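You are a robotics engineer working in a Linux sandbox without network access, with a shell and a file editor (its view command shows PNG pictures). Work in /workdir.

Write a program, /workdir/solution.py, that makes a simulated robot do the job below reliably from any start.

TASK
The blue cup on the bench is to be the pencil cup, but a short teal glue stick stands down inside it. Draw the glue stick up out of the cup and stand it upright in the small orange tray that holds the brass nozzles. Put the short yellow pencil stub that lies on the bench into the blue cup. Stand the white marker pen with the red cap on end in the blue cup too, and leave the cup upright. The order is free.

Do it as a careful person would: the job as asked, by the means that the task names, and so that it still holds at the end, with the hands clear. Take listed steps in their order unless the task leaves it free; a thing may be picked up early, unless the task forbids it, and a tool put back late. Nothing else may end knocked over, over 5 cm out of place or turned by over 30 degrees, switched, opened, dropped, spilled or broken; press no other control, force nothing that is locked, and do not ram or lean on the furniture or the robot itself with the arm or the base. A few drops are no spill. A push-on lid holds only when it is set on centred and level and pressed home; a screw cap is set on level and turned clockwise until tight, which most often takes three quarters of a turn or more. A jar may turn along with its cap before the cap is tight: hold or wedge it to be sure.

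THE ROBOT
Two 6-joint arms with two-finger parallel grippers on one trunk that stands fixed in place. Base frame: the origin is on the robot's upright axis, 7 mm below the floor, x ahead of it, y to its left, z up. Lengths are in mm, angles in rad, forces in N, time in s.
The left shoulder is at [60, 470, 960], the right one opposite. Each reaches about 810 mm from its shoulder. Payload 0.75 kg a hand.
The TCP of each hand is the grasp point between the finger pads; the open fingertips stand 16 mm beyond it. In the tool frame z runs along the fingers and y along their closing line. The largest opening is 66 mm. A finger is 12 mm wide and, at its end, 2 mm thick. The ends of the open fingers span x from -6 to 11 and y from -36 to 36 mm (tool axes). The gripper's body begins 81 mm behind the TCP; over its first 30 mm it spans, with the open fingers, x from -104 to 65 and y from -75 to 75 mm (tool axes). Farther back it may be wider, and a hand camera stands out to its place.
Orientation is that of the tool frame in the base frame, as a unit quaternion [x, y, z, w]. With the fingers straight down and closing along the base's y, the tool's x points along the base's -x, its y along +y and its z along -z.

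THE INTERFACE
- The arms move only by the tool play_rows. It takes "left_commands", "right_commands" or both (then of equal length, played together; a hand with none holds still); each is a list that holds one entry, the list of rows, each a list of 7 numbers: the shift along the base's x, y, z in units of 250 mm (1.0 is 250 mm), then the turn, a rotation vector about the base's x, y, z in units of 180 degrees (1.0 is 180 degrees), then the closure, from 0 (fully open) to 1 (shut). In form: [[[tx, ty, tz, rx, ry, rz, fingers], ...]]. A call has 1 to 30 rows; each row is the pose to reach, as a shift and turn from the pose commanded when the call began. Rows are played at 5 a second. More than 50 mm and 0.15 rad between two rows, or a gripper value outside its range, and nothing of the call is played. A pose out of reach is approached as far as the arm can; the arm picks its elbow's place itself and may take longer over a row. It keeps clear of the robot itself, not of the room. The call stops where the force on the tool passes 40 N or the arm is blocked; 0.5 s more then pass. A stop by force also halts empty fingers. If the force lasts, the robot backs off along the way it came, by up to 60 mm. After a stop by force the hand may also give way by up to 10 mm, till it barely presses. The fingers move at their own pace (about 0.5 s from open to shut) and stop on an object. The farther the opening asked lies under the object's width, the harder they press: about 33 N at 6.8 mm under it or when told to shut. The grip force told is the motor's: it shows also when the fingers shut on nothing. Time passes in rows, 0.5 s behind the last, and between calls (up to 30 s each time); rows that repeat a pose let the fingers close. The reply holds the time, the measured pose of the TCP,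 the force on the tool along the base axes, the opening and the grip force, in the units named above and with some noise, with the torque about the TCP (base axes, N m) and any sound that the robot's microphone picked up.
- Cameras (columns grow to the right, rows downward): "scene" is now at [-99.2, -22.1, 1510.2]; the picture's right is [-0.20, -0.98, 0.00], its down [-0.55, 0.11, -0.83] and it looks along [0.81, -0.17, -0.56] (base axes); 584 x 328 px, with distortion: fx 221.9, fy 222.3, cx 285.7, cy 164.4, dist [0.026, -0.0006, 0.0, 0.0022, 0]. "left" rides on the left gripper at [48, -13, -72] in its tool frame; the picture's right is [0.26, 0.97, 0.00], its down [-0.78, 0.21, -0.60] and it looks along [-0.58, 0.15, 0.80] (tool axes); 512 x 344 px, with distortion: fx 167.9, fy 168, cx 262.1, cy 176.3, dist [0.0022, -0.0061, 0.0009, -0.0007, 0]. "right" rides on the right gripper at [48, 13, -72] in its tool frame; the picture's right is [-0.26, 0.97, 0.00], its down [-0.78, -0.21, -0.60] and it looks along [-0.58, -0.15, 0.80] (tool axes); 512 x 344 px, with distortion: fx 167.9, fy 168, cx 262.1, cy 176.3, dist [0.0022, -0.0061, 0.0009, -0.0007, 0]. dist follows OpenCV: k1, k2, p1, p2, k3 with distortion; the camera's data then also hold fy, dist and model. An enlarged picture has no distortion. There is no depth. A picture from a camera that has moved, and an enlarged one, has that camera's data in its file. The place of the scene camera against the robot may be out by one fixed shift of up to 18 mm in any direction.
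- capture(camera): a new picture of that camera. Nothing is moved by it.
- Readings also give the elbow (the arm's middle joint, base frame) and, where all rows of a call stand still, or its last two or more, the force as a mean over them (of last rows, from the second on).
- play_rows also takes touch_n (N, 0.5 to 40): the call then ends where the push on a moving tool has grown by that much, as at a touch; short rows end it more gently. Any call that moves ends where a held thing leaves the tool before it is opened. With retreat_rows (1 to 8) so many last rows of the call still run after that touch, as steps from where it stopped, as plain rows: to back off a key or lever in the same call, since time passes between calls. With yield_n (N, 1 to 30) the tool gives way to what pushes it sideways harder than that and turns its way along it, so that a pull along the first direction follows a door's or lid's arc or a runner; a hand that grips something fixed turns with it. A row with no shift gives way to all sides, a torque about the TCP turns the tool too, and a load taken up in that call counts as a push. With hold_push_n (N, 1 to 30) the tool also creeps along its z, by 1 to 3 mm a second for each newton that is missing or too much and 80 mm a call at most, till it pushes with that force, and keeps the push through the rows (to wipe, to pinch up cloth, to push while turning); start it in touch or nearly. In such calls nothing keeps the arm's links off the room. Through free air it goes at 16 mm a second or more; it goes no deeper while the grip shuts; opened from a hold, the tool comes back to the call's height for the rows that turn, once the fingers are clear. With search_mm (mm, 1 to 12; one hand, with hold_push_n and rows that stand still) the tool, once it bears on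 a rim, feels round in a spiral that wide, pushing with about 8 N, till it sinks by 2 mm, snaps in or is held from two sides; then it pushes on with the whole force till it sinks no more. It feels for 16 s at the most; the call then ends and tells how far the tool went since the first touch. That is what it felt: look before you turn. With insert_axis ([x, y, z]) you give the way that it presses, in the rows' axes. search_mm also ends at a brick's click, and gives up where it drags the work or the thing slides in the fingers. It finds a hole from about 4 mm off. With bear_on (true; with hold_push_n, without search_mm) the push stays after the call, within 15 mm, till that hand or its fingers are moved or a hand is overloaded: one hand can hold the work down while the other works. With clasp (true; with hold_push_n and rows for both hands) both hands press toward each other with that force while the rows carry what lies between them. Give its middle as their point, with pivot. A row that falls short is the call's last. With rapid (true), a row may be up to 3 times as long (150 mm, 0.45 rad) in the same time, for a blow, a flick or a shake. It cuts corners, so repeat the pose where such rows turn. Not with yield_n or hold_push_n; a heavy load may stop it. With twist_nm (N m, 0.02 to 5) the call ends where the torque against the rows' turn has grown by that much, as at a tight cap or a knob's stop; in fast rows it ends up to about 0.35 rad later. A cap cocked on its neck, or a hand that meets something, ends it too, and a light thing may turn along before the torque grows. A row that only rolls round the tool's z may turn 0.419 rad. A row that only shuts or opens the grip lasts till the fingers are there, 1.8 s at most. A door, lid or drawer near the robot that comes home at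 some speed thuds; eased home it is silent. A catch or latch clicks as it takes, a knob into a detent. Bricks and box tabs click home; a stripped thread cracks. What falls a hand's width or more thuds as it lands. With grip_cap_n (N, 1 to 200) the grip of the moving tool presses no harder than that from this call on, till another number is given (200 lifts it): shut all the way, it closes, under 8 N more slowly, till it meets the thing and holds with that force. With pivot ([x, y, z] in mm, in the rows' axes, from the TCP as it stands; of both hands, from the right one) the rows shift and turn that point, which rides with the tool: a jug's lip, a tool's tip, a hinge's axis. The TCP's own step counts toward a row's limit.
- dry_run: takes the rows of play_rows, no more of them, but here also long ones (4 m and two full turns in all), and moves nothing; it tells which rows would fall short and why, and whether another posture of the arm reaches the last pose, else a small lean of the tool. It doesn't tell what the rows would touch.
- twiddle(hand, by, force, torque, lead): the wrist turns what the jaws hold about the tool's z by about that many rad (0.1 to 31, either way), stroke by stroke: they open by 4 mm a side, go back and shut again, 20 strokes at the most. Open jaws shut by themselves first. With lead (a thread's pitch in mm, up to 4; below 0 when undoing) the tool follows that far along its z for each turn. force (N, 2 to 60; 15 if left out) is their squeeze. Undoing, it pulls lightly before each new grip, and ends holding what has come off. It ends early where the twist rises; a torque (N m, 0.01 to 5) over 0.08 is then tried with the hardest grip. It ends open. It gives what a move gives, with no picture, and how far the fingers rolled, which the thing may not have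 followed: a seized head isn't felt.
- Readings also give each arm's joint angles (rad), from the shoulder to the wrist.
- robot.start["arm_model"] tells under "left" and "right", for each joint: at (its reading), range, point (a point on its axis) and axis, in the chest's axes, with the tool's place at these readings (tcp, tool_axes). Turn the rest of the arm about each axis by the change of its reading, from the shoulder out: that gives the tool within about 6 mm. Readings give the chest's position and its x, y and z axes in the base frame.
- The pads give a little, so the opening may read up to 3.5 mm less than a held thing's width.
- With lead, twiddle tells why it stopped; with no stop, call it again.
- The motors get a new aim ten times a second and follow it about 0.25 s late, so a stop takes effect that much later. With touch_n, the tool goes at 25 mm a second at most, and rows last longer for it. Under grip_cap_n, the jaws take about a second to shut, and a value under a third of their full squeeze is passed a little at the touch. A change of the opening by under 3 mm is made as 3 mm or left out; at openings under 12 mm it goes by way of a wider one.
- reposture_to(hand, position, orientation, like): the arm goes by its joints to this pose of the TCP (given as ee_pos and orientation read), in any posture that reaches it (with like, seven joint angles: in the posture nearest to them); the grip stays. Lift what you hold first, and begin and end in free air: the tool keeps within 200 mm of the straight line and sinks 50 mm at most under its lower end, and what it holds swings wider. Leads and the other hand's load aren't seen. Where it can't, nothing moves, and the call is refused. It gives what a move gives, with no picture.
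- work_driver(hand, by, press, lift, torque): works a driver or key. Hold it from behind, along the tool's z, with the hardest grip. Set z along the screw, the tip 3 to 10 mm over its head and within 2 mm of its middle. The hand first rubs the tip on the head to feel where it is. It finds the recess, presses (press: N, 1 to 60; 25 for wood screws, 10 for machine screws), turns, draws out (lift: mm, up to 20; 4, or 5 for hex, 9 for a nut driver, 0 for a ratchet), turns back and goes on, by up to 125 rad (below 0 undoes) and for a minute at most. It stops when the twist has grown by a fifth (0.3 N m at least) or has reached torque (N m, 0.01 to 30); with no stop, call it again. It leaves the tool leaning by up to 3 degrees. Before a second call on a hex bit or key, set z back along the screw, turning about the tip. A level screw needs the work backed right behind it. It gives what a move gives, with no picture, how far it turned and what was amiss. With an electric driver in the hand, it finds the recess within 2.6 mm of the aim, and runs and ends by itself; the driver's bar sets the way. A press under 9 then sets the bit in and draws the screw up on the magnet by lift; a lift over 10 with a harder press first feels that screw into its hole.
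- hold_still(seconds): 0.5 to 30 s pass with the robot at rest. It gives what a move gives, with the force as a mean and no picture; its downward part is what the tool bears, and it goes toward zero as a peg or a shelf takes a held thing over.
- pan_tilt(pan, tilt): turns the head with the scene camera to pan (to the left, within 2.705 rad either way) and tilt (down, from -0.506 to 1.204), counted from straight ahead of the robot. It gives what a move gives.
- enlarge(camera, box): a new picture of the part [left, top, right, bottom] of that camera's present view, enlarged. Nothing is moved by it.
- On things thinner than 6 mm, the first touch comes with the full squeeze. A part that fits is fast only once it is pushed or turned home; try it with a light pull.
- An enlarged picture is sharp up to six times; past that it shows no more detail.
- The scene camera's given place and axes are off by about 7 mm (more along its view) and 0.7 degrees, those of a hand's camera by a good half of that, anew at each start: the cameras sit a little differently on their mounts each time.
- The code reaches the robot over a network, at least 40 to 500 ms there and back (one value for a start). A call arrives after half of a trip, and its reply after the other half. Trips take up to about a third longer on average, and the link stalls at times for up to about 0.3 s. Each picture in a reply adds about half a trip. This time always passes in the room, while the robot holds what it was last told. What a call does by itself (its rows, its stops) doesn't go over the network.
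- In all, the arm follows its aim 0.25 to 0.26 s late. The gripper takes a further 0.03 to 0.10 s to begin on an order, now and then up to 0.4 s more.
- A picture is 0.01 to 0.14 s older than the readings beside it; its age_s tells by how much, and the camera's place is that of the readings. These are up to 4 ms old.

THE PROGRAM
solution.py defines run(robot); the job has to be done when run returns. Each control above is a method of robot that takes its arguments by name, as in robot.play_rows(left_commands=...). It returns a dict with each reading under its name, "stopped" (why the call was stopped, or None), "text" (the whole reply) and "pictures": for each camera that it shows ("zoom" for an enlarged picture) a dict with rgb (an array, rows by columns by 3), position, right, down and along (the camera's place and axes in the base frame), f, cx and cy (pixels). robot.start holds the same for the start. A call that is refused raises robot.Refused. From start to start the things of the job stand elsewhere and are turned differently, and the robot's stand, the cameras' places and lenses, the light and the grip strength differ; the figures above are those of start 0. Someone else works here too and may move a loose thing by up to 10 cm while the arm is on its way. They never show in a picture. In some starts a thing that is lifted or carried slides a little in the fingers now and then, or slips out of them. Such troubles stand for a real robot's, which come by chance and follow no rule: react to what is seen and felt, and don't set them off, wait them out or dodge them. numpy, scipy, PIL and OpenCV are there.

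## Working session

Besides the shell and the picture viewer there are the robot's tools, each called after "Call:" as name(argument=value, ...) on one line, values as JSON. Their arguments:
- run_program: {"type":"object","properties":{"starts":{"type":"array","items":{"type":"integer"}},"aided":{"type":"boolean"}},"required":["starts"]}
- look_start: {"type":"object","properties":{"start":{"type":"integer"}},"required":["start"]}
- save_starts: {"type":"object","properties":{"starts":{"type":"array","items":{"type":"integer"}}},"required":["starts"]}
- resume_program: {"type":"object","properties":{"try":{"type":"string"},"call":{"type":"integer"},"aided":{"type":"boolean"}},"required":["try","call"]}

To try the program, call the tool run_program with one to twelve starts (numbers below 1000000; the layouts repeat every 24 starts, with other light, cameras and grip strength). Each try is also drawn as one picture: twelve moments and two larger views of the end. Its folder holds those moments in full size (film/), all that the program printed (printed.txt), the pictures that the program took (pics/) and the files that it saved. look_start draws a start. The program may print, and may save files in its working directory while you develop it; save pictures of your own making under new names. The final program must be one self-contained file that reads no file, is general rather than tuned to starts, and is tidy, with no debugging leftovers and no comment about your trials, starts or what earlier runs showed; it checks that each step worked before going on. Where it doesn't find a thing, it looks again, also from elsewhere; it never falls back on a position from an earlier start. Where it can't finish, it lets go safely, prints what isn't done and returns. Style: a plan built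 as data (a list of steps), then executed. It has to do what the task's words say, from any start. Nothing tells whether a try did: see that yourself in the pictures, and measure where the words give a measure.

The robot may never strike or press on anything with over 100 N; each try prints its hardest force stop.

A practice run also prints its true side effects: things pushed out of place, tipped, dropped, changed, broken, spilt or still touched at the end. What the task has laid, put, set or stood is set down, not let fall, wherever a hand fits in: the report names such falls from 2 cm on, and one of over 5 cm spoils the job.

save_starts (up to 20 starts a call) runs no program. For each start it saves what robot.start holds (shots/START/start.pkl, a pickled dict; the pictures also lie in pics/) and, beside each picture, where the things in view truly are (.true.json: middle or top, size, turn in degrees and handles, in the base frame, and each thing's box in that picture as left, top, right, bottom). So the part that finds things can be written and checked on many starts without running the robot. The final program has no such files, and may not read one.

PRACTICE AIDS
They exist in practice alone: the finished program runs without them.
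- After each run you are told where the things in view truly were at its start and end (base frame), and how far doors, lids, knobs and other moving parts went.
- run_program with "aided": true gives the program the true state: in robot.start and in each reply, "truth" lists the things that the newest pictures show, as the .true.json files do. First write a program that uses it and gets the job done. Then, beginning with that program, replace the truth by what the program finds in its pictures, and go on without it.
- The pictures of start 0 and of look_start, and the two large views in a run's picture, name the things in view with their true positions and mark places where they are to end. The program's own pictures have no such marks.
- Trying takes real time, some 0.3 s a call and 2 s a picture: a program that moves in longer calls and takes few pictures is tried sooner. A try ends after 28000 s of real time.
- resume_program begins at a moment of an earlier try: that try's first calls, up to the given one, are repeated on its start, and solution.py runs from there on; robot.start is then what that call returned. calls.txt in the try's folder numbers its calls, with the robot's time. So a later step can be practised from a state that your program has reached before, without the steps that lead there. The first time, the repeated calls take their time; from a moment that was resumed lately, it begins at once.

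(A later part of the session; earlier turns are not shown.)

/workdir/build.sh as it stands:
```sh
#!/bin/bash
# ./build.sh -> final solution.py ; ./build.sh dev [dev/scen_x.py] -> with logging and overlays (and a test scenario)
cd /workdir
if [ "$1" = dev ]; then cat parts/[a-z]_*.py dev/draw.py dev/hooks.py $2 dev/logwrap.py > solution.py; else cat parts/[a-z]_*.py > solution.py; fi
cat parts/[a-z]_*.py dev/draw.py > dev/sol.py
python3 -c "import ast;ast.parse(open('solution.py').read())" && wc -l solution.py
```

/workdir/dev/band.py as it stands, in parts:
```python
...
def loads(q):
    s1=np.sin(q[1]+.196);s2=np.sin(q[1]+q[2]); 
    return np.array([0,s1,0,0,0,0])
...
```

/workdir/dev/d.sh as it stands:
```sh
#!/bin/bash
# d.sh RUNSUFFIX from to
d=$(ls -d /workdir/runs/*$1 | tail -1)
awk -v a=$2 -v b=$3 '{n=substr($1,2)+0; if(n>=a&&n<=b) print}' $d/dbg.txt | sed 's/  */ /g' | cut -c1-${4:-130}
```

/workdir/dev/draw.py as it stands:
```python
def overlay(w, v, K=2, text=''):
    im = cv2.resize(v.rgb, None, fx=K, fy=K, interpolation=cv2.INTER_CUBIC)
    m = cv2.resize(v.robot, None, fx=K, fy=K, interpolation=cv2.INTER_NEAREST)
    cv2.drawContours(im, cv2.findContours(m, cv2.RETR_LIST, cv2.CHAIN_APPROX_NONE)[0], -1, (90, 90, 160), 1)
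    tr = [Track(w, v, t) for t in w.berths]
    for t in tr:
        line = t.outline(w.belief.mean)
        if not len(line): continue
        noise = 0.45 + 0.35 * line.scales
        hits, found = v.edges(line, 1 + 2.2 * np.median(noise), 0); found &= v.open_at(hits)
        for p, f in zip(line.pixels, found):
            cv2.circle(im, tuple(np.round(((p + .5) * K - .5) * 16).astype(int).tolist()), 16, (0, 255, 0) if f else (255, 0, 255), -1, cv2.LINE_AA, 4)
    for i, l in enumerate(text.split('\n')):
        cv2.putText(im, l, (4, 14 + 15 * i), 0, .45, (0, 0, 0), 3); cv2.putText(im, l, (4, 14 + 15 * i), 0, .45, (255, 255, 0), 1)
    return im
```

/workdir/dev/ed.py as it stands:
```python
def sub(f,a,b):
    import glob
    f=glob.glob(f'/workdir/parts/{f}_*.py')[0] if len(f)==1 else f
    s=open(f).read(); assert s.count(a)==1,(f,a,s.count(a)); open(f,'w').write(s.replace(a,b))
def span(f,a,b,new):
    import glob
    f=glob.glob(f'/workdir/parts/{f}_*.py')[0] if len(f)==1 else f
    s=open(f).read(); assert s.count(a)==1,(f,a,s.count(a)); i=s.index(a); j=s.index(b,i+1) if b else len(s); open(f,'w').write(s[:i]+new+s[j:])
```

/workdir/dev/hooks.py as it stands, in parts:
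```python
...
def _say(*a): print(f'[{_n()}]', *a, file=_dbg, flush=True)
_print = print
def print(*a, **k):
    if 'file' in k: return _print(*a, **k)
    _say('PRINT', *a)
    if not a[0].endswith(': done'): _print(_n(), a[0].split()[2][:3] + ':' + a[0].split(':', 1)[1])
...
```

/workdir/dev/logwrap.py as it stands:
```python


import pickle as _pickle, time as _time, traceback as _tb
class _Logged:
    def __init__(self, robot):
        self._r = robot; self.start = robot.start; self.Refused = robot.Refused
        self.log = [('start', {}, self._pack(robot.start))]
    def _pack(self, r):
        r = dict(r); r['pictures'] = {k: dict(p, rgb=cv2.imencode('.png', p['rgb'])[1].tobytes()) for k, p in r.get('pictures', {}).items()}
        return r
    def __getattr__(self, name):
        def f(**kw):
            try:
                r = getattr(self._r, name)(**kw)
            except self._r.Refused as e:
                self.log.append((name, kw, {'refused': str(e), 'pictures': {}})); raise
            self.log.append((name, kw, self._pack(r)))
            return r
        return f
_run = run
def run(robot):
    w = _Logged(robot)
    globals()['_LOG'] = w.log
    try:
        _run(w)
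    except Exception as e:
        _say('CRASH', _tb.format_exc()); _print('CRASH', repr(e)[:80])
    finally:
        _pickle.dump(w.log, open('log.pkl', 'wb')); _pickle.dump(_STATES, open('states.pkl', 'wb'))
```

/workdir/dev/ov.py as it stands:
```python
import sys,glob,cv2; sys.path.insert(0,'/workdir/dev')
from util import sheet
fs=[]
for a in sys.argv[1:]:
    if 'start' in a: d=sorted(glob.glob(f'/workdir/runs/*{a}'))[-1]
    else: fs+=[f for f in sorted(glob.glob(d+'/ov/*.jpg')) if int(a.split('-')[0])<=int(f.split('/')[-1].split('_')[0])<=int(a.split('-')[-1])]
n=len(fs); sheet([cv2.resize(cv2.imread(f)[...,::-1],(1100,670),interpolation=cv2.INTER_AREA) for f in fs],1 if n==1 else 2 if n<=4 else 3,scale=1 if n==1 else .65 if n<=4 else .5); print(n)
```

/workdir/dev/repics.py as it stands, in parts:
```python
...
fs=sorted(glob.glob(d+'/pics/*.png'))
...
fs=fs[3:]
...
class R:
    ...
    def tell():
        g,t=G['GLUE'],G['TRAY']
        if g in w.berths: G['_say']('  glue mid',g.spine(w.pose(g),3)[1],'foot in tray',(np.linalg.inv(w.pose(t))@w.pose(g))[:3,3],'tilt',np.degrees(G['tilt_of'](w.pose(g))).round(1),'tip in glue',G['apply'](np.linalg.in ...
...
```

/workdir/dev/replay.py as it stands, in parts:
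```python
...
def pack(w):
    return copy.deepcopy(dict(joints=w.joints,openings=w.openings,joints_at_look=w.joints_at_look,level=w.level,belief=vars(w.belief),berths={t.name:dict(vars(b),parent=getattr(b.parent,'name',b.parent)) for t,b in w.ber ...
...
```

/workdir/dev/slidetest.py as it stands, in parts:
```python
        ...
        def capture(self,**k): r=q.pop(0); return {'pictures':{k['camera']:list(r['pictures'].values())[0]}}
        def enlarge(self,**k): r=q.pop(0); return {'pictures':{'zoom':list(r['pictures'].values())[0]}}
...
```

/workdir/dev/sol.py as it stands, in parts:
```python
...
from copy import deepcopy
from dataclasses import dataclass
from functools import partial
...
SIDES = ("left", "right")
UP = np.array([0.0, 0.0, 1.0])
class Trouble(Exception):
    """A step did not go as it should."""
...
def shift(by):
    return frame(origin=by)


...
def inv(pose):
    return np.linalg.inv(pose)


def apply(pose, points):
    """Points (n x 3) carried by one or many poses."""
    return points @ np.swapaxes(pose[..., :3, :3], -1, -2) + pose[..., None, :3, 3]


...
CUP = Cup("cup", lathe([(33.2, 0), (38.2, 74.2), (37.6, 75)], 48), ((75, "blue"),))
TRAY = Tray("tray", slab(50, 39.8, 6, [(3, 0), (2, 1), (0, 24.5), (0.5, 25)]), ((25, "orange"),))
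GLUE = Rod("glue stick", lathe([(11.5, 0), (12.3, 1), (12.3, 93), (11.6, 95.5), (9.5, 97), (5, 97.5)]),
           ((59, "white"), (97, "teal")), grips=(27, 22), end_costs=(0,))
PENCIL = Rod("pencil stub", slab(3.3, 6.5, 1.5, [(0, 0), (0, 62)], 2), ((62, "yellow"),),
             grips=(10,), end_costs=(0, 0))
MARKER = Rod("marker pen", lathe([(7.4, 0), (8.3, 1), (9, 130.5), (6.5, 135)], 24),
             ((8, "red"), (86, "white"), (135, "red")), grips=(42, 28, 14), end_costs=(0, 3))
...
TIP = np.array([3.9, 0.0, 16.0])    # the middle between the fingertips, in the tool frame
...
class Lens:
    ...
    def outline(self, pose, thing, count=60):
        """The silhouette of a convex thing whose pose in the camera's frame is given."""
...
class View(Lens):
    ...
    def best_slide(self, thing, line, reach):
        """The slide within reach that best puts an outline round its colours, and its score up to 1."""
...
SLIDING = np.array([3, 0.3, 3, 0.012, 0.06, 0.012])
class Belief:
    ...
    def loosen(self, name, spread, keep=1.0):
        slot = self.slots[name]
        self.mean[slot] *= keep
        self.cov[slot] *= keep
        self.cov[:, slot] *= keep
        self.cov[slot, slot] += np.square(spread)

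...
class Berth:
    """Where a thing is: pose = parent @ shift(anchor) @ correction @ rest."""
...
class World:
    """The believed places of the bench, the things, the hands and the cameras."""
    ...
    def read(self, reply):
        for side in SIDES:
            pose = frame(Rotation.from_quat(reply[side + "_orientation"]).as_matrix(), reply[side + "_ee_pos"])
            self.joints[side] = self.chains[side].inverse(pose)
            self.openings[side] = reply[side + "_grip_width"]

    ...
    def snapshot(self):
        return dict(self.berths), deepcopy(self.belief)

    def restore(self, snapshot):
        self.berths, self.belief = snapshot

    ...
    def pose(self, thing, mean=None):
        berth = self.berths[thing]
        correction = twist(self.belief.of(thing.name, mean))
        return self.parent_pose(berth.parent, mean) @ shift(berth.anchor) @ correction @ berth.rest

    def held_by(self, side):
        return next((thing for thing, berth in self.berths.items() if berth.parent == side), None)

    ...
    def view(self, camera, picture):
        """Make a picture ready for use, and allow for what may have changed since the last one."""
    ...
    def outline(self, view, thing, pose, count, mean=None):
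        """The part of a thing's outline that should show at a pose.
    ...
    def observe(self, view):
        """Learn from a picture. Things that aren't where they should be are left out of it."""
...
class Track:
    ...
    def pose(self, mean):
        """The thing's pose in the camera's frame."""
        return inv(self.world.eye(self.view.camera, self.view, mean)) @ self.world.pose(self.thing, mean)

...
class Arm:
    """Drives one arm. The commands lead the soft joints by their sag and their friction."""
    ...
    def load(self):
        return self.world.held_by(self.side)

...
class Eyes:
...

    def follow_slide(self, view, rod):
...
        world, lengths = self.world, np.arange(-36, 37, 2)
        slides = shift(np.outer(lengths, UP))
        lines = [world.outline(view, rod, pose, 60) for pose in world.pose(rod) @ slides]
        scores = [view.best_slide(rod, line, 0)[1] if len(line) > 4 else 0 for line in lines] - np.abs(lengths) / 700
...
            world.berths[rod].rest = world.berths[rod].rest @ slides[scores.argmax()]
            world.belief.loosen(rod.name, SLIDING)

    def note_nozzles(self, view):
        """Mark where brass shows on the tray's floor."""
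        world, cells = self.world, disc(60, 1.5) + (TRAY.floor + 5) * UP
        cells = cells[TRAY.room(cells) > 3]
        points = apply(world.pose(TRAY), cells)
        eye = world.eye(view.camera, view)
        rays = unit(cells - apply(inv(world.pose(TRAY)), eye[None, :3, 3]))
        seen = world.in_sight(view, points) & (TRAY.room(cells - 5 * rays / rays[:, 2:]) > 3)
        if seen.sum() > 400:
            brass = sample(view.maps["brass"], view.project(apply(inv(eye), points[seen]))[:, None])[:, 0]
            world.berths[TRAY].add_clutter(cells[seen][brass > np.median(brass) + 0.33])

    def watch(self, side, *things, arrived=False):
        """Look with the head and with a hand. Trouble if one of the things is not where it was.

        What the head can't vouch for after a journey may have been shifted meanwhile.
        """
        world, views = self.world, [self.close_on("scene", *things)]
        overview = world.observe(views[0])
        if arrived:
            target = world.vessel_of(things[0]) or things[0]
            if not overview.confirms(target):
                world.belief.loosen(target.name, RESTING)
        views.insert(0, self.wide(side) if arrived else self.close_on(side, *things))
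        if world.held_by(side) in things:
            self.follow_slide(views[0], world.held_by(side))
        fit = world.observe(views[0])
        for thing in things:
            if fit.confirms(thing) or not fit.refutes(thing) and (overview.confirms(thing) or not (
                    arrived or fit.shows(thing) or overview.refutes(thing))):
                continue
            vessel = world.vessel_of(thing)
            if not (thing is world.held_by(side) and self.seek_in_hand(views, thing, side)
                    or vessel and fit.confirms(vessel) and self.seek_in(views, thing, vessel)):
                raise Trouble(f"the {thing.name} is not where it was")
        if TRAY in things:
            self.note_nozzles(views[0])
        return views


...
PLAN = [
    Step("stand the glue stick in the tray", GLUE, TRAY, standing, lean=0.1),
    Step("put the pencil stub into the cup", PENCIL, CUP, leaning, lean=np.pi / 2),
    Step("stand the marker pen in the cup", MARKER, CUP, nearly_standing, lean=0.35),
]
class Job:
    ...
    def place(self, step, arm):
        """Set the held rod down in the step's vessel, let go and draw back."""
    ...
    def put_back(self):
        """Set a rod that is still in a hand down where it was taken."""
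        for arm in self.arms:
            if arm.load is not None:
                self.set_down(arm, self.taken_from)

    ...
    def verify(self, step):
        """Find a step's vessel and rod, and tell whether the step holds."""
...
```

```bash
cd /workdir && grep -n "dataclasses" parts/a* && python3 - <<'E'
import sys; sys.path.insert(0,'dev')
from ed import sub
sub('a','from dataclasses import dataclass','from dataclasses import dataclass, replace')
s=open('parts/f_eyes.py').read(); a=s.index('    def follow_slide'); b=s.index('    def note_nozzles')
s=s[:a]+'''    def follow_slide(self, view, rod, fit):
        """A better fit if a held rod has slid far along its axis, else the given one; the sides match either way."""
        world, lengths = self.world, np.arange(-36, 37, 2)
        slides = shift(np.outer(lengths, UP))
        lines = [world.outline(view, rod, pose, 60) for pose in world.pose(rod) @ slides]
        scores = [view.best_slide(rod, line, 0)[1] if len(line) > 4 else 0 for line in lines] - np.abs(lengths) / 700
        if scores.max() > scores[np.abs(lengths) < 7].max() + 0.04:
            before, berth = world.snapshot(), world.berths[rod]
            world.berths[rod] = replace(berth, rest=berth.rest @ slides[scores.argmax()])
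            world.belief.loosen(rod.name, SLIDING)
            refit = world.observe(view)
            if refit.matched.get(rod, 0) > fit.matched.get(rod, 0):
                return refit
            world.restore(before)
        return fit

'''+s[b:]; open('parts/f_eyes.py','w').write(s)
sub('f','''        if world.held_by(side) in things:
            self.follow_slide(views[0], world.held_by(side))
        fit = world.observe(views[0])
''','''        fit = world.observe(views[0])
        if world.held_by(side) in things:
            fit = self.follow_slide(views[0], world.held_by(side), fit)
''')
E
./build.sh; cp /tmp/final_v4.py solution.py; S=dev/sol.py
python3 dev/repics.py 039_start1080 040_start1080 63; awk '{n=substr($1,2)+0; if(n>=58&&n<=63) print}' /tmp/rp/dbg.txt | sed 's/  */ /g' | cut -c1-190 | grep "glue mid" | head -3
(python3 dev/slidetest.py $S glue 0; python3 dev/slidetest.py $S glue 9,13,20,30 3; python3 dev/slidetest.py $S glue 18:0.12,18:-0.12 4) > /tmp/o1 2>&1 & (python3 dev/slidetest.py $S mar 0;  python3 dev/slidetest.py $S mar 20,0:0.15 3; python3 dev/slidetest.py $S pen 0) > /tmp/o2 2>&1; wait; cat /tmp/o1 /tmp/o2
```

```text
8:from dataclasses import dataclass
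1715 solution.py
[59] glue mid [455.6 262.2 984.7] foot in tray [28.3 95. 67.5] tilt 9.3 tip in glue [ 6.2 -0.3 100. ] tray [541.8 294.1 869.1]
[59] glue mid [547.9 263.2 940.8] foot in tray [-29.3 12.4 22.9] tilt 0.8 tip in glue [ 6.2 -0.3 100. ] tray [541.8 294.1 869.1]
[63] glue mid [540.9 263.6 940.7] foot in tray [-21.9 22.2 23. ] tilt 4.8 tip in glue [ 8.1 -0.4 100.1] tray [542.4 294. 869.1]
slide 0 n 213 trouble 0 pct [-4.1 -1.6  0.5  2.5  9.5] bad 2 0.56s ['023/105:57 -4', '023/108:56 -4']
slide 9 n 69 trouble 0 pct [-1.6 -0.7  1.2  6.9 10.4] bad 1 0.53s ['036/298:49 10']
slide 13 n 69 trouble 0 pct [-1.7 -0.5  1.3  9.7 18.2] bad 2 0.56s ['036/298:49 10', '036/298:56 18']
slide 20 n 69 trouble 0 pct [-1.7 -1.3  0.5  4.3 11.3] bad 2 0.70s ['021/74:52 11', '034/284:47 11']
slide 30 n 69 trouble 0 pct [-2.3 -1.5  0.4  2.2 11.4] bad 1 0.66s ['034/212:47 11']
slide 18:0.12 n 57 trouble 0 pct [-1.5 -0.5  1.1  9.1 17.7] bad 3 0.65s ['020/72:84 12', '026/131:58 18', '036/304:50 13']
slide 18:-0.12 n 57 trouble 1 pct [-3.3 -0.4  1.   9.  17.3] bad 3 0.63s ['023/108:56 nan', '023/112:62 17', '026/131:54 17', '026/131:58 16']
slide 0 n 265 trouble 1 pct [-26.2  -2.5  -0.3   1.5   9.1] bad 4 0.39s ['022/86:165 -26', '034/212:129 -5', '037/309:165 nan', '037/312:174 -10', '037/312:178 -8']
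slide 20 n 81 trouble 0 pct [-12.7  -4.7   0.2   4.8   9.1] bad 8 0.64s ['021/77:343 -4', '022/86:165 -13', '023/112:146 -6', '023/112:150 -9', '034/212:132 -8', '037/294:134 -4', '037/319:142 -4', '037/319:176 -5']
slide 0:0.15 n 81 trouble 0 pct [-8.8 -2.4  0.   2.1  3.1] bad 2 0.42s ['021/77:350 -9', '034/212:129 -4']
slide 0 n 135 trouble 2 pct [-3.6 -1.8 -0.7  0.2  2.6] bad 0 0.36s ['024/119:94 nan', '024/119:102 nan']
```

```bash
cd /workdir && python3 - <<'E'
import sys; sys.path.insert(0,'dev')
from ed import sub
sub('a','from dataclasses import dataclass, replace','from dataclasses import dataclass')
s=open('parts/f_eyes.py').read(); a=s.index('    def follow_slide'); b=s.index('    def note_nozzles')
s=s[:a]+'''    def follow_slide(self, view, rod):
        """Catch up with a held rod that has slid far along its axis. A fit misses that, as the sides still match."""
        world, berth, lengths = self.world, self.world.berths[rod], np.arange(-36, 37, 2)
        slides = shift(np.outer(lengths, UP))
        lines = [world.outline(view, rod, pose, 60) for pose in world.pose(rod) @ slides]
        scores = [view.best_slide(rod, line, 0)[1] if len(line) > 4 else 0 for line in lines] - np.abs(lengths) / 700
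        if scores.max() > scores[np.abs(lengths) < 7].max() + 0.06:
            rest, matched = berth.rest, world.fit(view, [rod]).matched.get(rod, 0)
            berth.rest = rest @ slides[scores.argmax()]
            if world.fit(view, [rod]).matched.get(rod, 0) < max(matched, 0.55):
                berth.rest = rest

'''+s[b:]; open('parts/f_eyes.py','w').write(s)
sub('f','''        fit = world.observe(views[0])
        if world.held_by(side) in things:
            fit = self.follow_slide(views[0], world.held_by(side), fit)
''','''        if world.held_by(side) in things:
            self.follow_slide(views[0], world.held_by(side))
        fit = world.observe(views[0])
''')
E
./build.sh; cp /tmp/final_v4.py solution.py; S=dev/sol.py
python3 dev/repics.py 039_start1080 040_start1080 63; awk '{n=substr($1,2)+0; if(n>=58&&n<=63) print}' /tmp/rp/dbg.txt | sed 's/  */ /g' | cut -c1-190 | grep "glue mid" | head -3
(python3 dev/slidetest.py $S glue 0; python3 dev/slidetest.py $S glue 13,20,30 3; python3 dev/slidetest.py $S glue 18:0.12,18:-0.12 4) > /tmp/o1 2>&1 & (python3 dev/slidetest.py $S mar 0;  python3 dev/slidetest.py $S mar 20,0:0.15 3; python3 dev/slidetest.py $S pen 0; python3 dev/slidetest.py /tmp/sol_v4.py pen 0) > /tmp/o2 2>&1; wait; cat /tmp/o1 /tmp/o2
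```

```text
1711 solution.py
[59] glue mid [455.5 262. 984.8] foot in tray [28.4 94.5 67. ] tilt 9.0 tip in glue [ 6.5 -0.3 100. ] tray [541.6 293.5 869.6]
[59] glue mid [547.8 262.9 940.9] foot in tray [-29.3 12. 22.6] tilt 1.1 tip in glue [ 6.5 -0.3 100. ] tray [541.6 293.5 869.6]
[63] glue mid [540.8 263.4 941. ] foot in tray [-21.9 22.1 22.9] tilt 4.6 tip in glue [ 8.4 -0.4 100.1] tray [542.4 293.7 869.5]
slide 0 n 213 trouble 0 pct [-4.1 -1.6  0.5  2.4  7.1] bad 2 0.56s ['023/105:57 -4', '023/108:56 -4']
slide 13 n 69 trouble 0 pct [-2.8 -1.2  0.6  2.9  8.1] bad 0 0.60s []
slide 20 n 69 trouble 0 pct [-5.1 -1.9  0.3  1.9  3.6] bad 1 0.58s ['037/294:49 -5']
slide 30 n 69 trouble 0 pct [-4.5 -2.4  0.3  1.8  2.8] bad 1 0.59s ['023/109:53 -4']
slide 18:0.12 n 57 trouble 0 pct [-3.8 -1.   0.9 16.3 21. ] bad 7 0.61s ['026/131:54 21', '026/131:58 18', '034/212:47 14', '036/291:52 21', '036/304:50 13', '037/309:57 16', '040/1080:51 12']
slide 18:-0.12 n 57 trouble 0 pct [-4.4 -3.4  0.4  2.8 16. ] bad 2 0.64s ['023/108:56 -4', '026/131:58 16']
slide 0 n 265 trouble 1 pct [-7.8 -2.4 -0.3  1.6 11. ] bad 4 0.39s ['021/76:192 11', '021/76:195 11', '034/212:129 -5', '037/309:165 nan', '037/312:178 -8']
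slide 20 n 81 trouble 0 pct [-12.7  -8.7  -0.    3.5   9.5] bad 16 0.55s ['021/74:233 -13', '021/77:343 -4', '021/77:350 -12', '022/86:165 -13', '023/106:153 -7', '023/106:157 -5', '023/112:146 -7', '023/112:150 -5']
slide 0:0.15 n 81 trouble 0 pct [-8.8 -2.4  0.   2.1  3.3] bad 2 0.42s ['021/77:350 -9', '034/212:129 -4']
slide 0 n 135 trouble 2 pct [-3.6 -1.8 -0.7  0.2  2.6] bad 0 0.35s ['024/119:94 nan', '024/119:102 nan']
slide 0 n 135 trouble 2 pct [-3.6 -1.8 -0.7  0.2  2.6] bad 0 0.28s ['024/119:94 nan', '024/119:102 nan']
```

```bash
cd /workdir && grep -n "PRINT" runs/024_start119/dbg.txt | head -4; cat dev/repics.py > /tmp/rp2.py && python3 - <<'E'
s=open('/tmp/rp2.py').read()
s=s.replace("    tell()\n    try:","""    if '058_' in fs[0]:
        import base64,zlib; from replay import pack
        st=dict(start,pictures={k:dict(p,rgb=0*p['rgb']) for k,p in start['pictures'].items()}); st.pop('truth',None)
        open('/tmp/blob','wb').write(base64.b64encode(zlib.compress(pickle.dumps((st,pack(w))))))
    try:""")
open('/tmp/rp2.py','w').write(s)
E
python3 /tmp/rp2.py 039_start1080 040_start1080 59; cat > /tmp/scen.py <<E

import base64, zlib, pickle
def run(robot):
    st, S = pickle.loads(zlib.decompress(base64.b64decode("$(cat /tmp/blob)")))
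    now = robot.start; robot.start = st
    job = Job(robot); w = job.world
    T = {t.name: t for t in (CUP, TRAY, GLUE, PENCIL, MARKER)}
    for k in ('joints_at_look', 'level', 'press'): setattr(w, k, S[k])
    vars(w.belief).update(S['belief'])
    w.berths = {T[k]: Berth(**dict(b, parent=T.get(b['parent'], b['parent']))) for k, b in S['berths'].items()}
    w.read(now); job.arms = [Arm(robot, w, side) for side in SIDES]
    job.taken_from = w.pose(CUP) @ shift(9 * UP)
    job.place(PLAN[0], job.arms[0])
    _print(job.verify(PLAN[0]))
E
./build.sh dev /tmp/scen.py
```

```text
84:[95] PRINT put the pencil stub into the cup: the pencil stub is not where it was
92:[103] PRINT put the pencil stub into the cup: the pencil stub is not where it was
165:[182] PRINT stand the glue stick in the tray: done
166:[182] PRINT put the pencil stub into the cup: done
1812 solution.py
```

Call:
resume_program(try="039_start1080", call=49, aided=true)

```text
start 1080: the program ran to its end; ended at 63 s after 3 calls; force stops 0; side effects: glue tipped; glue on the floor; glue was dropped, not set down; picture: runs/044_start1080/film.png
truly, at the start (base frame, mm): glue stick middle [531.0, 18.0, 925.0], turned -133.0 degrees; screw tray top [539.0, 292.0, 870.0], turned 125.0 degrees; carpenter pencil middle [502.0, 121.0, 871.0], turned -121.0 degrees; printed cup middle [531.0, 18.0, 905.0], turned -133.0 degrees; marker pen middle [629.0, -151.0, 876.0], turned 36.0 degrees; screw tray middle [539.0, 292.0, 880.0], turned 125.0 degrees; ball bearing middle [627.0, 107.0, 871.0], turned -133.0 degrees
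truly, at the end (base frame, mm): screw tray top [539.0, 292.0, 870.0], turned 125.0 degrees; carpenter pencil middle [502.0, 121.0, 871.0], turned -121.0 degrees; printed cup middle [531.0, 18.0, 905.0], turned -133.0 degrees; marker pen middle [629.0, -151.0, 876.0], turned 36.0 degrees; screw tray middle [539.0, 292.0, 880.0], turned 125.0 degrees; brass nozzle middle [538.0, 306.0, 875.0], turned 115.0 degrees; brass nozzle middle [553.0, 286.0, 875.0], turned 115.0 degrees; press ram middle [713.0, 394.0, 1030.0], slid to -0.0 (shut 0.0, open 62.0); ball bearing middle [627.0, 107.0, 871.0], turned -133.0 degrees; sanding block middle [699.0, 245.0, 882.0], turned -133.0 degrees; printed wheel middle [681.0, 152.0, 873.0], turned -133.0 degrees; ball bearing middle [656.0, 80.0, 871.0], turned -133.0 degrees; press lever middle [769.0, 401.0, 1127.0], turned to -0.0 degrees (shut 0.0, open 110.0); cleaning cloth middle [495.0, 392.0, 733.0], its own corners [[565.0, 478.0, 656.0], [417.0, 309.0, 663.0], [431.0, 306.0, 663.0], [575.0, 480.0, 669.0]], 10% lying open; steel cup middle [839.0, 279.0, 897.0], turned -133.0 degrees; hex driver middle [729.0, 12.0, 873.0], turned -133.0 degrees
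truly, parts that move: press ram slides from 0 (shut) to 62 (open) mm: -0 at the start, -0 to -0 on the way, -0 at the end; press lever turns from 0 (shut) to 110 (open) degrees: -0 at the start, -0 to -0 on the way, -0 at the end
CRASH Trouble('the glue stick is not where it was')
```

```bash
cd /workdir && ./build.sh; dev/d.sh start1080 0 40
```

```text
1711 solution.py
[1] travel left [ 463.6 262.3 1060.9] [0.66, 0.03, 1.7, -0.52, 1.02, 0.94]
[2] obs scene strain 0 tra 0.90/1.00 cup 0.23/0.93 pen 1.00/0.95 glu 0.25/0.00 bench 871.0
[3] obs left strain 1 tra 0.68/0.90 cup 0.13/1.00 glu 0.63/0.00 bench 869.4
[3] adopt glue stick False strain 0 [488.5 265.9 990.9] tilt 32
[3] CRASH Traceback (most recent call last):
 File "solution.py", line 1808, in run
 _run(w)
 ~~~~^^^
 File "solution.py", line 1782, in run
 job.place(PLAN[0], job.arms[0])
 ~~~~~~~~~^^^^^^^^^^^^^^^^^^^^^^
 File "solution.py", line 1591, in place
 views = self.eyes.watch(arm.side, vessel, rod, arrived=True)
 File "solution.py", line 1250, in watch
 raise Trouble(f"the {thing.name} is not where it was")
<run_path>.Trouble: the glue stick is not where it was
```

```bash
cd /workdir && sed -i 's/^    job.taken_from = /    job.arms[0].closure = 1.0; job.taken_from = /' /tmp/scen.py && ./build.sh dev /tmp/scen.py
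```

```text
1812 solution.py
```

Call:
resume_program(try="039_start1080", call=49, aided=true)

```text
start 1080: the program ran to its end; ended at 66 s after 4 calls; force stops 0; side effects: glue tipped; glue on the floor; glue was dropped, not set down; picture: runs/045_start1080/film.png
truly, at the start (base frame, mm): glue stick middle [531.0, 18.0, 925.0], turned -133.0 degrees; screw tray top [539.0, 292.0, 870.0], turned 125.0 degrees; carpenter pencil middle [502.0, 121.0, 871.0], turned -121.0 degrees; printed cup middle [531.0, 18.0, 905.0], turned -133.0 degrees; marker pen middle [629.0, -151.0, 876.0], turned 36.0 degrees; screw tray middle [539.0, 292.0, 880.0], turned 125.0 degrees; ball bearing middle [627.0, 107.0, 871.0], turned -133.0 degrees
truly, at the end (base frame, mm): glue stick middle [489.0, 146.0, 163.0], turned 43.0 degrees; screw tray top [542.0, 293.0, 870.0], turned 126.0 degrees; carpenter pencil middle [502.0, 121.0, 871.0], turned -121.0 degrees; printed cup middle [531.0, 18.0, 905.0], turned -133.0 degrees; marker pen middle [629.0, -151.0, 876.0], turned 36.0 degrees; screw tray middle [542.0, 293.0, 880.0], turned 126.0 degrees; brass nozzle middle [554.0, 287.0, 875.0], turned 115.0 degrees; press ram middle [713.0, 394.0, 1030.0], slid to -0.0 (shut 0.0, open 62.0); sanding block middle [699.0, 245.0, 882.0], turned -133.0 degrees; ball bearing middle [627.0, 107.0, 871.0], turned -133.0 degrees; printed wheel middle [681.0, 152.0, 873.0], turned -133.0 degrees; ball bearing middle [656.0, 80.0, 871.0], turned -133.0 degrees; press lever middle [769.0, 401.0, 1127.0], turned to -0.0 degrees (shut 0.0, open 110.0); cleaning cloth middle [495.0, 393.0, 734.0], its own corners [[565.0, 476.0, 655.0], [414.0, 309.0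, 667.0], [434.0, 308.0, 660.0], [577.0, 483.0, 670.0]], 10% lying open; steel cup middle [839.0, 279.0, 897.0], turned -133.0 degrees; hex driver middle [729.0, 12.0, 873.0], turned -133.0 degrees
truly, parts that move: press ram slides from 0 (shut) to 62 (open) mm: -0 at the start, -0 to -0 on the way, -0 at the end; press lever turns from 0 (shut) to 110 (open) degrees: -0 at the start, -0 to -0 on the way, -0 at the end
CRASH Dropped('the glue stick slipped out of the fingers')
```

```bash
cd /workdir && ./build.sh; dev/d.sh start1080 0 40; dev/d.sh 024_start119 92 122; python3 dev/ov.py 024_start119 94-95 102-103
```

```text
1711 solution.py
[1] travel left [ 462.7 261.9 1059.6] [0.66, 0.03, 1.7, -0.52, 1.02, 0.94]
[2] obs scene strain 0 tra 0.88/1.00 glu 0.27/1.00 pen 1.00/0.95 bench 870.9
[3] obs left strain 2 tra 0.67/0.90 cup 0.13/1.00 glu 0.72/0.98 bench 869.6
[4] STOP stopped in row 13 (left hand): the held thing left the tool; the commanded pose is now the
[4] CRASH Traceback (most recent call last):
 File "solution.py", line 1808, in run
 _run(w)
 ~~~~^^^
 File "solution.py", line 1782, in run
 job.place(PLAN[0], job.arms[0])
 ~~~~~~~~~^^^^^^^^^^^^^^^^^^^^^^
 File "solution.py", line 1596, in place
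 arm.travel_to(goal(rim + 15))
 ~~~~~~~~~~~~~^^^^^^^^^^^^^^^^
 File "solution.py", line 993, in travel_to
 self.travel(self.reach(pose[None])[0])
 ~~~~~~~~~~~^^^^^^^^^^^^^^^^^^^^^^^^^^^
 File "solution.py", line 1746, in f
 r = old(self, *a, **k); after(self, r, *a, **k); return r
 File "solution.py", line 990, in travel
 self.follow(np.array([np.interp(marks * rows[-1] / marks[-1], rows, joint) for joint in path.T]).T)
 ~~~~~~~~~~~^^^^^^^^^^^^^^^^^^^^^^^^^^^^^^^^^^^^^^^^^^^^^^^^^^^^^^^^^^^^^^^^^^^^^^^^^^^^^^^^^^^^^^^^
 File "solution.py", line 908, in follow
 self.check_load()
 ~~~~~~~~~~~~~~~^^
 File "solution.py", line 878, in check_load
 raise Dropped(f"the {thing.name} slipped out of the fingers")
<run_path>.Dropped: the glue stick slipped out of the fingers

[93] travel right [ 531.7 8.1 1034.4] [0.85, 0.6, 1.04, -0.29, 0.65, -2.64]
[94] obs scene strain 0 tra 0.87/1.00 cup 1.00/0.98 glu 0.82/0.98 mar 0.65/0.97 bench 865.1
[95] obs right strain 2 tra 0.38/1.00 glu 0.23/0.93 pen 0.13/1.00 bench 865.2
[95] adopt pencil stub False strain 0 [ 537.5 11.4 1046.8] tilt 176
[95] PRINT put the pencil stub into the cup: the pencil stub is not where it was
[96] line right [ 532.1 6.7 1118.1] miss [ 1.1 -1.8 0.3]
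[98] travel right [ 281.8 -450.8 1133.2] [0.1, -0.49, 1.8, 0.0, 1.75, 0.0]
[99] obs scene strain 0 tra 0.60/1.00 cup 1.00/0.98 glu 0.82/0.92 mar 1.00/0.97 bench 865.2
[101] travel right [ 534. 38.6 1029.6] [0.89, 0.7, 0.91, -0.38, 0.67, -2.57]
[102] obs scene strain 0 tra 0.87/1.00 cup 0.93/0.98 glu 0.82/0.94 mar 0.70/0.98 bench 865.4
[103] obs right strain 0 tra 0.33/1.00 cup 0.10/1.00 pen 0.15/1.00 bench 865.3
[103] adopt pencil stub False strain 0 [ 542.3 44.2 1036.3] tilt 157
[103] PRINT put the pencil stub into the cup: the pencil stub is not where it was
[104] line right [ 532.6 40.1 1114.5] miss [-0.7 1.3 0.3]
[106] travel right [ 280.5 -452.3 1131.5] [0.1, -0.49, 1.8, 0.0, 1.75, 0.0]
[107] obs scene strain 0 tra 0.60/1.00 cup 1.00/0.98 glu 0.82/0.94 mar 1.00/0.95 bench 865.2
[109] travel right [ 510.2 36.5 1031.7] [0.92, 0.63, 1.01, -0.42, 0.66, -2.52]
[110] obs scene strain 0 tra 0.87/1.00 cup 0.68/0.98 glu 0.82/0.98 mar 0.50/0.97 bench 865.3
[111] obs right strain 0 tra 0.40/1.00 glu 0.30/1.00 pen 0.18/1.00 bench 865.2
[112] travel right [ 536.4 38.4 1016.7] [0.88, 0.73, 0.86, -0.34, 0.71, -2.61]
[113] obs scene strain 0 tra 0.87/1.00 cup 0.78/0.98 glu 0.82/0.94 mar 0.70/0.93 bench 865.3
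[114] obs right strain 0 tra 0.37/1.00 glu 0.10/1.00 pen 0.22/1.00 bench 865.2
[115] line right [ 536.2 40.2 1009. ] miss [-0. 0.2 -0.6]
[116] line right [541.2 44.2 946.8] miss [-0.1 -0.9 -1.3]
[117] obs scene strain 0 tra 0.60/1.00 cup 0.35/1.00 glu 0.82/0.94 mar 0.62/0.95 bench 865.3
[118] obs right strain 1 tra 0.38/1.00 cup 0.12/0.86 glu 0.27/1.00 pen 0.22/0.00 bench 864.7
[119] line right [540.8 45.4 944.7] miss [0. 0.5 3.1]
[120] line right [540.8 46.3 933. ] miss [0. 1.4 0.5]
[121] line right [541.4 46.8 932.7] miss [0.6 1.9 3.2]
[122] line right [542.7 47.7 932.6] miss [1.9 2.8 6. ]
4
```

View /tmp/a.png

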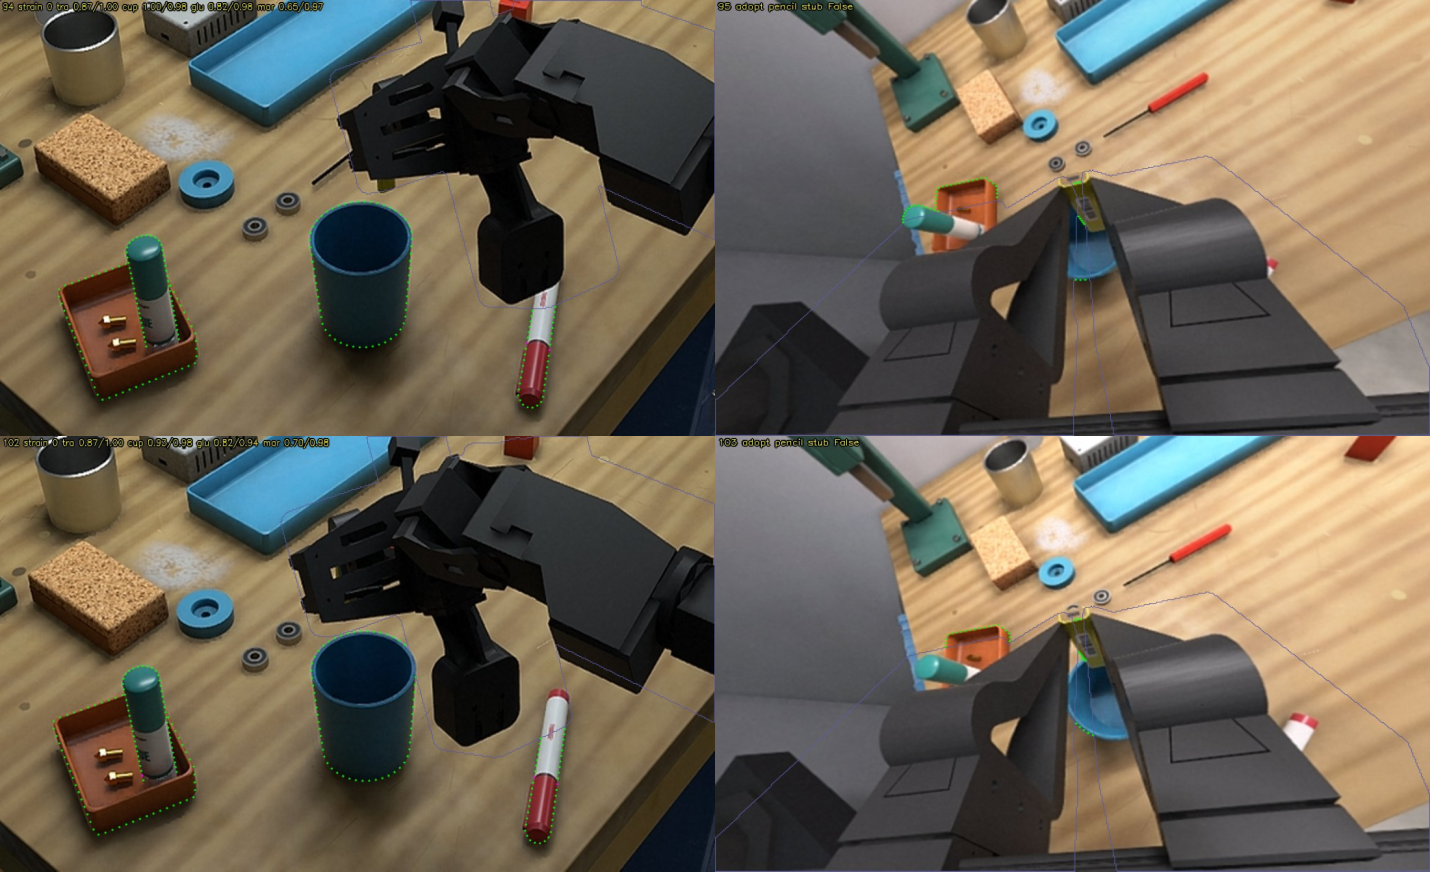

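```bash
cd /workdir && cat > solution.py <<'E'
def run(robot):
    s = robot.start
    r = robot.capture(camera="left")
    with open("probe.txt", "w") as f:
        print(s["left_ee_pos"], s["left_orientation"], s["left_force"], s["left_grip_width"], s["left_grip_force"], s["stopped"], file=f)
        print([t for t in r["truth"] if t["name"] == "glue stick"], file=f)
    robot.enlarge(camera="scene", box=[230, 130, 370, 230])
E
python3 - <<'E'
import pickle
for d,a,b in (('040',46,54),('045',0,5)):
    L=pickle.load(open(f'/workdir/runs/{d}_start1080/log.pkl','rb'))
    for i in range(a,b):
        r=L[i][2]; print(d,i,r.get('left_ee_pos'),r.get('left_grip_width'),r.get('left_grip_force'),[(t['centre'],t.get('tilt')) for t in r.get('truth',[]) if t['name']=='glue stick'])
E
```

```text
040 46 [532.3, 21.4, 955.8] 46.9 0.1 [([531.0, 18.0, 925.0], 0)]
040 47 [530.8, 19.8, 953.9] 46.9 0.0 [([531.0, 18.0, 925.0], 0)]
040 48 [529.7, 18.7, 954.3] 23.2 24.5 [([531.0, 18.0, 925.0], 0)]
040 49 [529.7, 19.9, 1048.9] 23.2 24.0 [([530.0, 18.0, 1020.0], 2)]
040 50 [461.7, 262.0, 1043.6] 23.5 23.8 [([455.0, 260.0, 1010.0], 9)]
040 51 None None None [([455.0, 260.0, 1010.0], 9)]
040 52 None None None [([455.0, 260.0, 1010.0], 9)]
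040 53 [537.3, 258.2, 990.8] 23.5 24.0 [([539.0, 259.0, 959.0], 1)]
045 0 [463.0, 262.0, 1045.8] 23.2 23.7 [([451.0, 260.0, 983.0], 10)]
045 1 [461.5, 263.9, 1053.7] 23.2 23.9 [([450.0, 261.0, 991.0], 9)]
045 2 None None None [([450.0, 261.0, 991.0], 9)]
045 3 None None None [([450.0, 261.0, 991.0], 9)]
045 4 [522.0, 257.9, 1035.7] 0.0 18.3 [([491.0, 215.0, 119.0], 36)]
```

Call:
resume_program(try="039_start1080", call=47, aided=true)

```text
start 1080: the program ran to its end; ended at 51 s after 2 calls; force stops 0; side effects: glue is still touched; picture: runs/046_start1080/film.png
truly, at the start (base frame, mm): glue stick middle [531.0, 18.0, 925.0], turned -133.0 degrees; screw tray top [539.0, 292.0, 870.0], turned 125.0 degrees; carpenter pencil middle [502.0, 121.0, 871.0], turned -121.0 degrees; printed cup middle [531.0, 18.0, 905.0], turned -133.0 degrees; marker pen middle [629.0, -151.0, 876.0], turned 36.0 degrees; screw tray middle [539.0, 292.0, 880.0], turned 125.0 degrees; ball bearing middle [627.0, 107.0, 871.0], turned -133.0 degrees
truly, at the end (base frame, mm): glue stick middle [532.0, 19.0, 925.0], turned -133.0 degrees; screw tray top [539.0, 292.0, 870.0], turned 125.0 degrees; carpenter pencil middle [502.0, 121.0, 871.0], turned -121.0 degrees; printed cup middle [531.0, 18.0, 905.0], turned -133.0 degrees; marker pen middle [629.0, -151.0, 876.0], turned 36.0 degrees; ball bearing middle [627.0, 107.0, 871.0], turned -133.0 degrees; ball bearing middle [656.0, 80.0, 871.0], turned -133.0 degrees; printed wheel middle [681.0, 152.0, 873.0], turned -133.0 degrees; hex driver middle [729.0, 12.0, 873.0], turned -133.0 degrees; brass nozzle middle [553.0, 286.0, 875.0], turned 115.0 degrees; screw tray middle [539.0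, 292.0, 880.0], turned 125.0 degrees; sanding block middle [699.0, 245.0, 882.0], turned -133.0 degrees; brass nozzle middle [538.0, 306.0, 875.0], turned 115.0 degrees; parts tray middle [920.0, 28.0, 880.0], turned -43.0 degrees; steel cup middle [839.0, 279.0, 897.0], turned -133.0 degrees; press ram middle [713.0, 394.0, 1030.0], slid to -0.0 (shut 0.0, open 62.0)
truly, parts that move: press ram slides from 0 (shut) to 62 (open) mm: -0 at the start, -0 to -0 on the way, -0 at the end; press lever turns from 0 (shut) to 110 (open) degrees: -0 at the start, -0 to -0 on the way, -0 at the end
```

Call:
resume_program(try="039_start1080", call=48, aided=true)

```text
start 1080: the program ran to its end; ended at 56 s after 2 calls; force stops 0; side effects: none; picture: runs/047_start1080/film.png
truly, at the start (base frame, mm): glue stick middle [531.0, 18.0, 925.0], turned -133.0 degrees; screw tray top [539.0, 292.0, 870.0], turned 125.0 degrees; carpenter pencil middle [502.0, 121.0, 871.0], turned -121.0 degrees; printed cup middle [531.0, 18.0, 905.0], turned -133.0 degrees; marker pen middle [629.0, -151.0, 876.0], turned 36.0 degrees; screw tray middle [539.0, 292.0, 880.0], turned 125.0 degrees; ball bearing middle [627.0, 107.0, 871.0], turned -133.0 degrees
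truly, at the end (base frame, mm): glue stick middle [540.0, 18.0, 925.0], turned -129.0 degrees; screw tray top [539.0, 292.0, 870.0], turned 125.0 degrees; carpenter pencil middle [502.0, 121.0, 871.0], turned -121.0 degrees; printed cup middle [528.0, 16.0, 905.0], turned -134.0 degrees; marker pen middle [629.0, -151.0, 876.0], turned 36.0 degrees; ball bearing middle [627.0, 107.0, 871.0], turned -133.0 degrees; ball bearing middle [656.0, 80.0, 871.0], turned -133.0 degrees; printed wheel middle [681.0, 152.0, 873.0], turned -133.0 degrees; hex driver middle [729.0, 12.0, 873.0], turned -133.0 degrees; brass nozzle middle [553.0, 286.0, 875.0], turned 115.0 degrees; screw tray middle [539.0, 292.0, 880.0], turned 125.0 degrees; sanding block middle [699.0, 245.0, 882.0], turned -133.0 degrees; brass nozzle middle [538.0, 306.0, 875.0], turned 115.0 degrees; press ram middle [713.0, 394.0, 1030.0], slid to -0.0 (shut 0.0, open 62.0); parts tray middle [920.0, 28.0, 880.0], turned -43.0 degrees; steel cup middle [839.0, 279.0, 897.0], turned -133.0 degrees
truly, parts that move: press ram slides from 0 (shut) to 62 (open) mm: -0 at the start, -0 to -0 on the way, -0 at the end
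```

```bash
cd /workdir && ./build.sh; cat runs/04[67]_start1080/probe.txt; python3 - <<'E'
import glob,cv2,numpy as np
fs=[sorted(glob.glob(f'/workdir/runs/{d}_start1080/pics/*left.png'))[-1] for d in ('046','047')]+['/workdir/runs/039_start1080/pics/059_left.png']
cv2.imwrite('/tmp/a.png',np.hstack([cv2.imread(f) for f in fs]))
E
```

```text
1711 solution.py
[532.4, 18.4, 956.3] [0.462, 0.804, -0.19, 0.321] [-18.0, 14.6, -0.3] 23.5 23.8 None
[{'name': 'glue stick', 'centre': [532.0, 19.0, 925.0], 'size': [25.0, 24.0, 97.0], 'yaw': -133.0, 'tilt': 1, 'foot_top_z': [876.0, 974.0]}]
[531.7, 19.3, 1049.9] [0.461, 0.801, -0.191, 0.331] [5.7, -4.6, 3.3] 0.0 18.3 stopped in row 15 (left hand): the held thing left the tool; the commanded pose is now the measured one
[{'name': 'glue stick', 'centre': [541.0, 15.0, 925.0], 'size': [25.0, 24.0, 97.0], 'yaw': -129.0, 'tilt': 3, 'foot_top_z': [876.0, 975.0]}]
```

View /tmp/a.png

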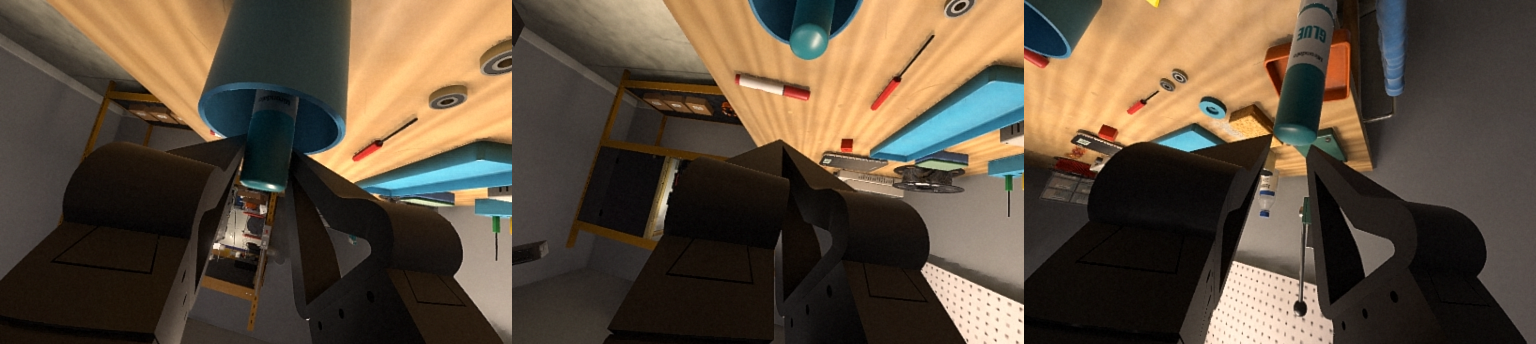

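```bash
cd /workdir && python3 - <<'E'
import sys; sys.path.insert(0,'dev')
from ed import sub
sub('h','''height * UP, height / 500), pace=8)

''','''height * UP, height / 500), pace=8)
        if source:
            self.check_hold(arm)

    def check_hold(self, arm):
        """Set a rod that was drawn out of a vessel back into it if the fingers now have only its very end."""
        rod = arm.load
        self.eyes.watch(arm.side, rod)
        tips = apply(inv(self.world.pose(rod)) @ arm.tool, TIP[None])[0, 2]
        if min(tips, rod.length - tips) < min(rod.grips) / 2:
            self.put_back()
            raise Trouble(f"the {rod.name} slid in the fingers")

''')
E
cat > dev/scen_slide.py <<'E'

_pick = Job.pick; _once = []
def _pick2(job, rod, grasp):
    if rod is GLUE and not _once:
        _once.append(1); by = 17 + 7 * (int(abs(job.robot.start['left_ee_pos'][0]) * 10) % 3) / 2
        grasp.hold = shift(by * UP) @ grasp.hold; old = World.grasped
        def grasped(w, r, side):
            old(w, r, side); w.berths[r].rest = w.berths[r].rest @ shift(by * UP); World.grasped = old; _say('FAKE', by)
            och = Job.check_hold
            def ch(j, arm): Job.check_hold = och; j.taken_from = j.taken_from @ shift(-by * UP); och(j, arm)
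            Job.check_hold = ch
        World.grasped = grasped
    _pick(job, rod, grasp)
Job.pick = _pick2
del PLAN[1:]
E
./build.sh dev dev/scen_slide.py
```

```text
1824 solution.py
```

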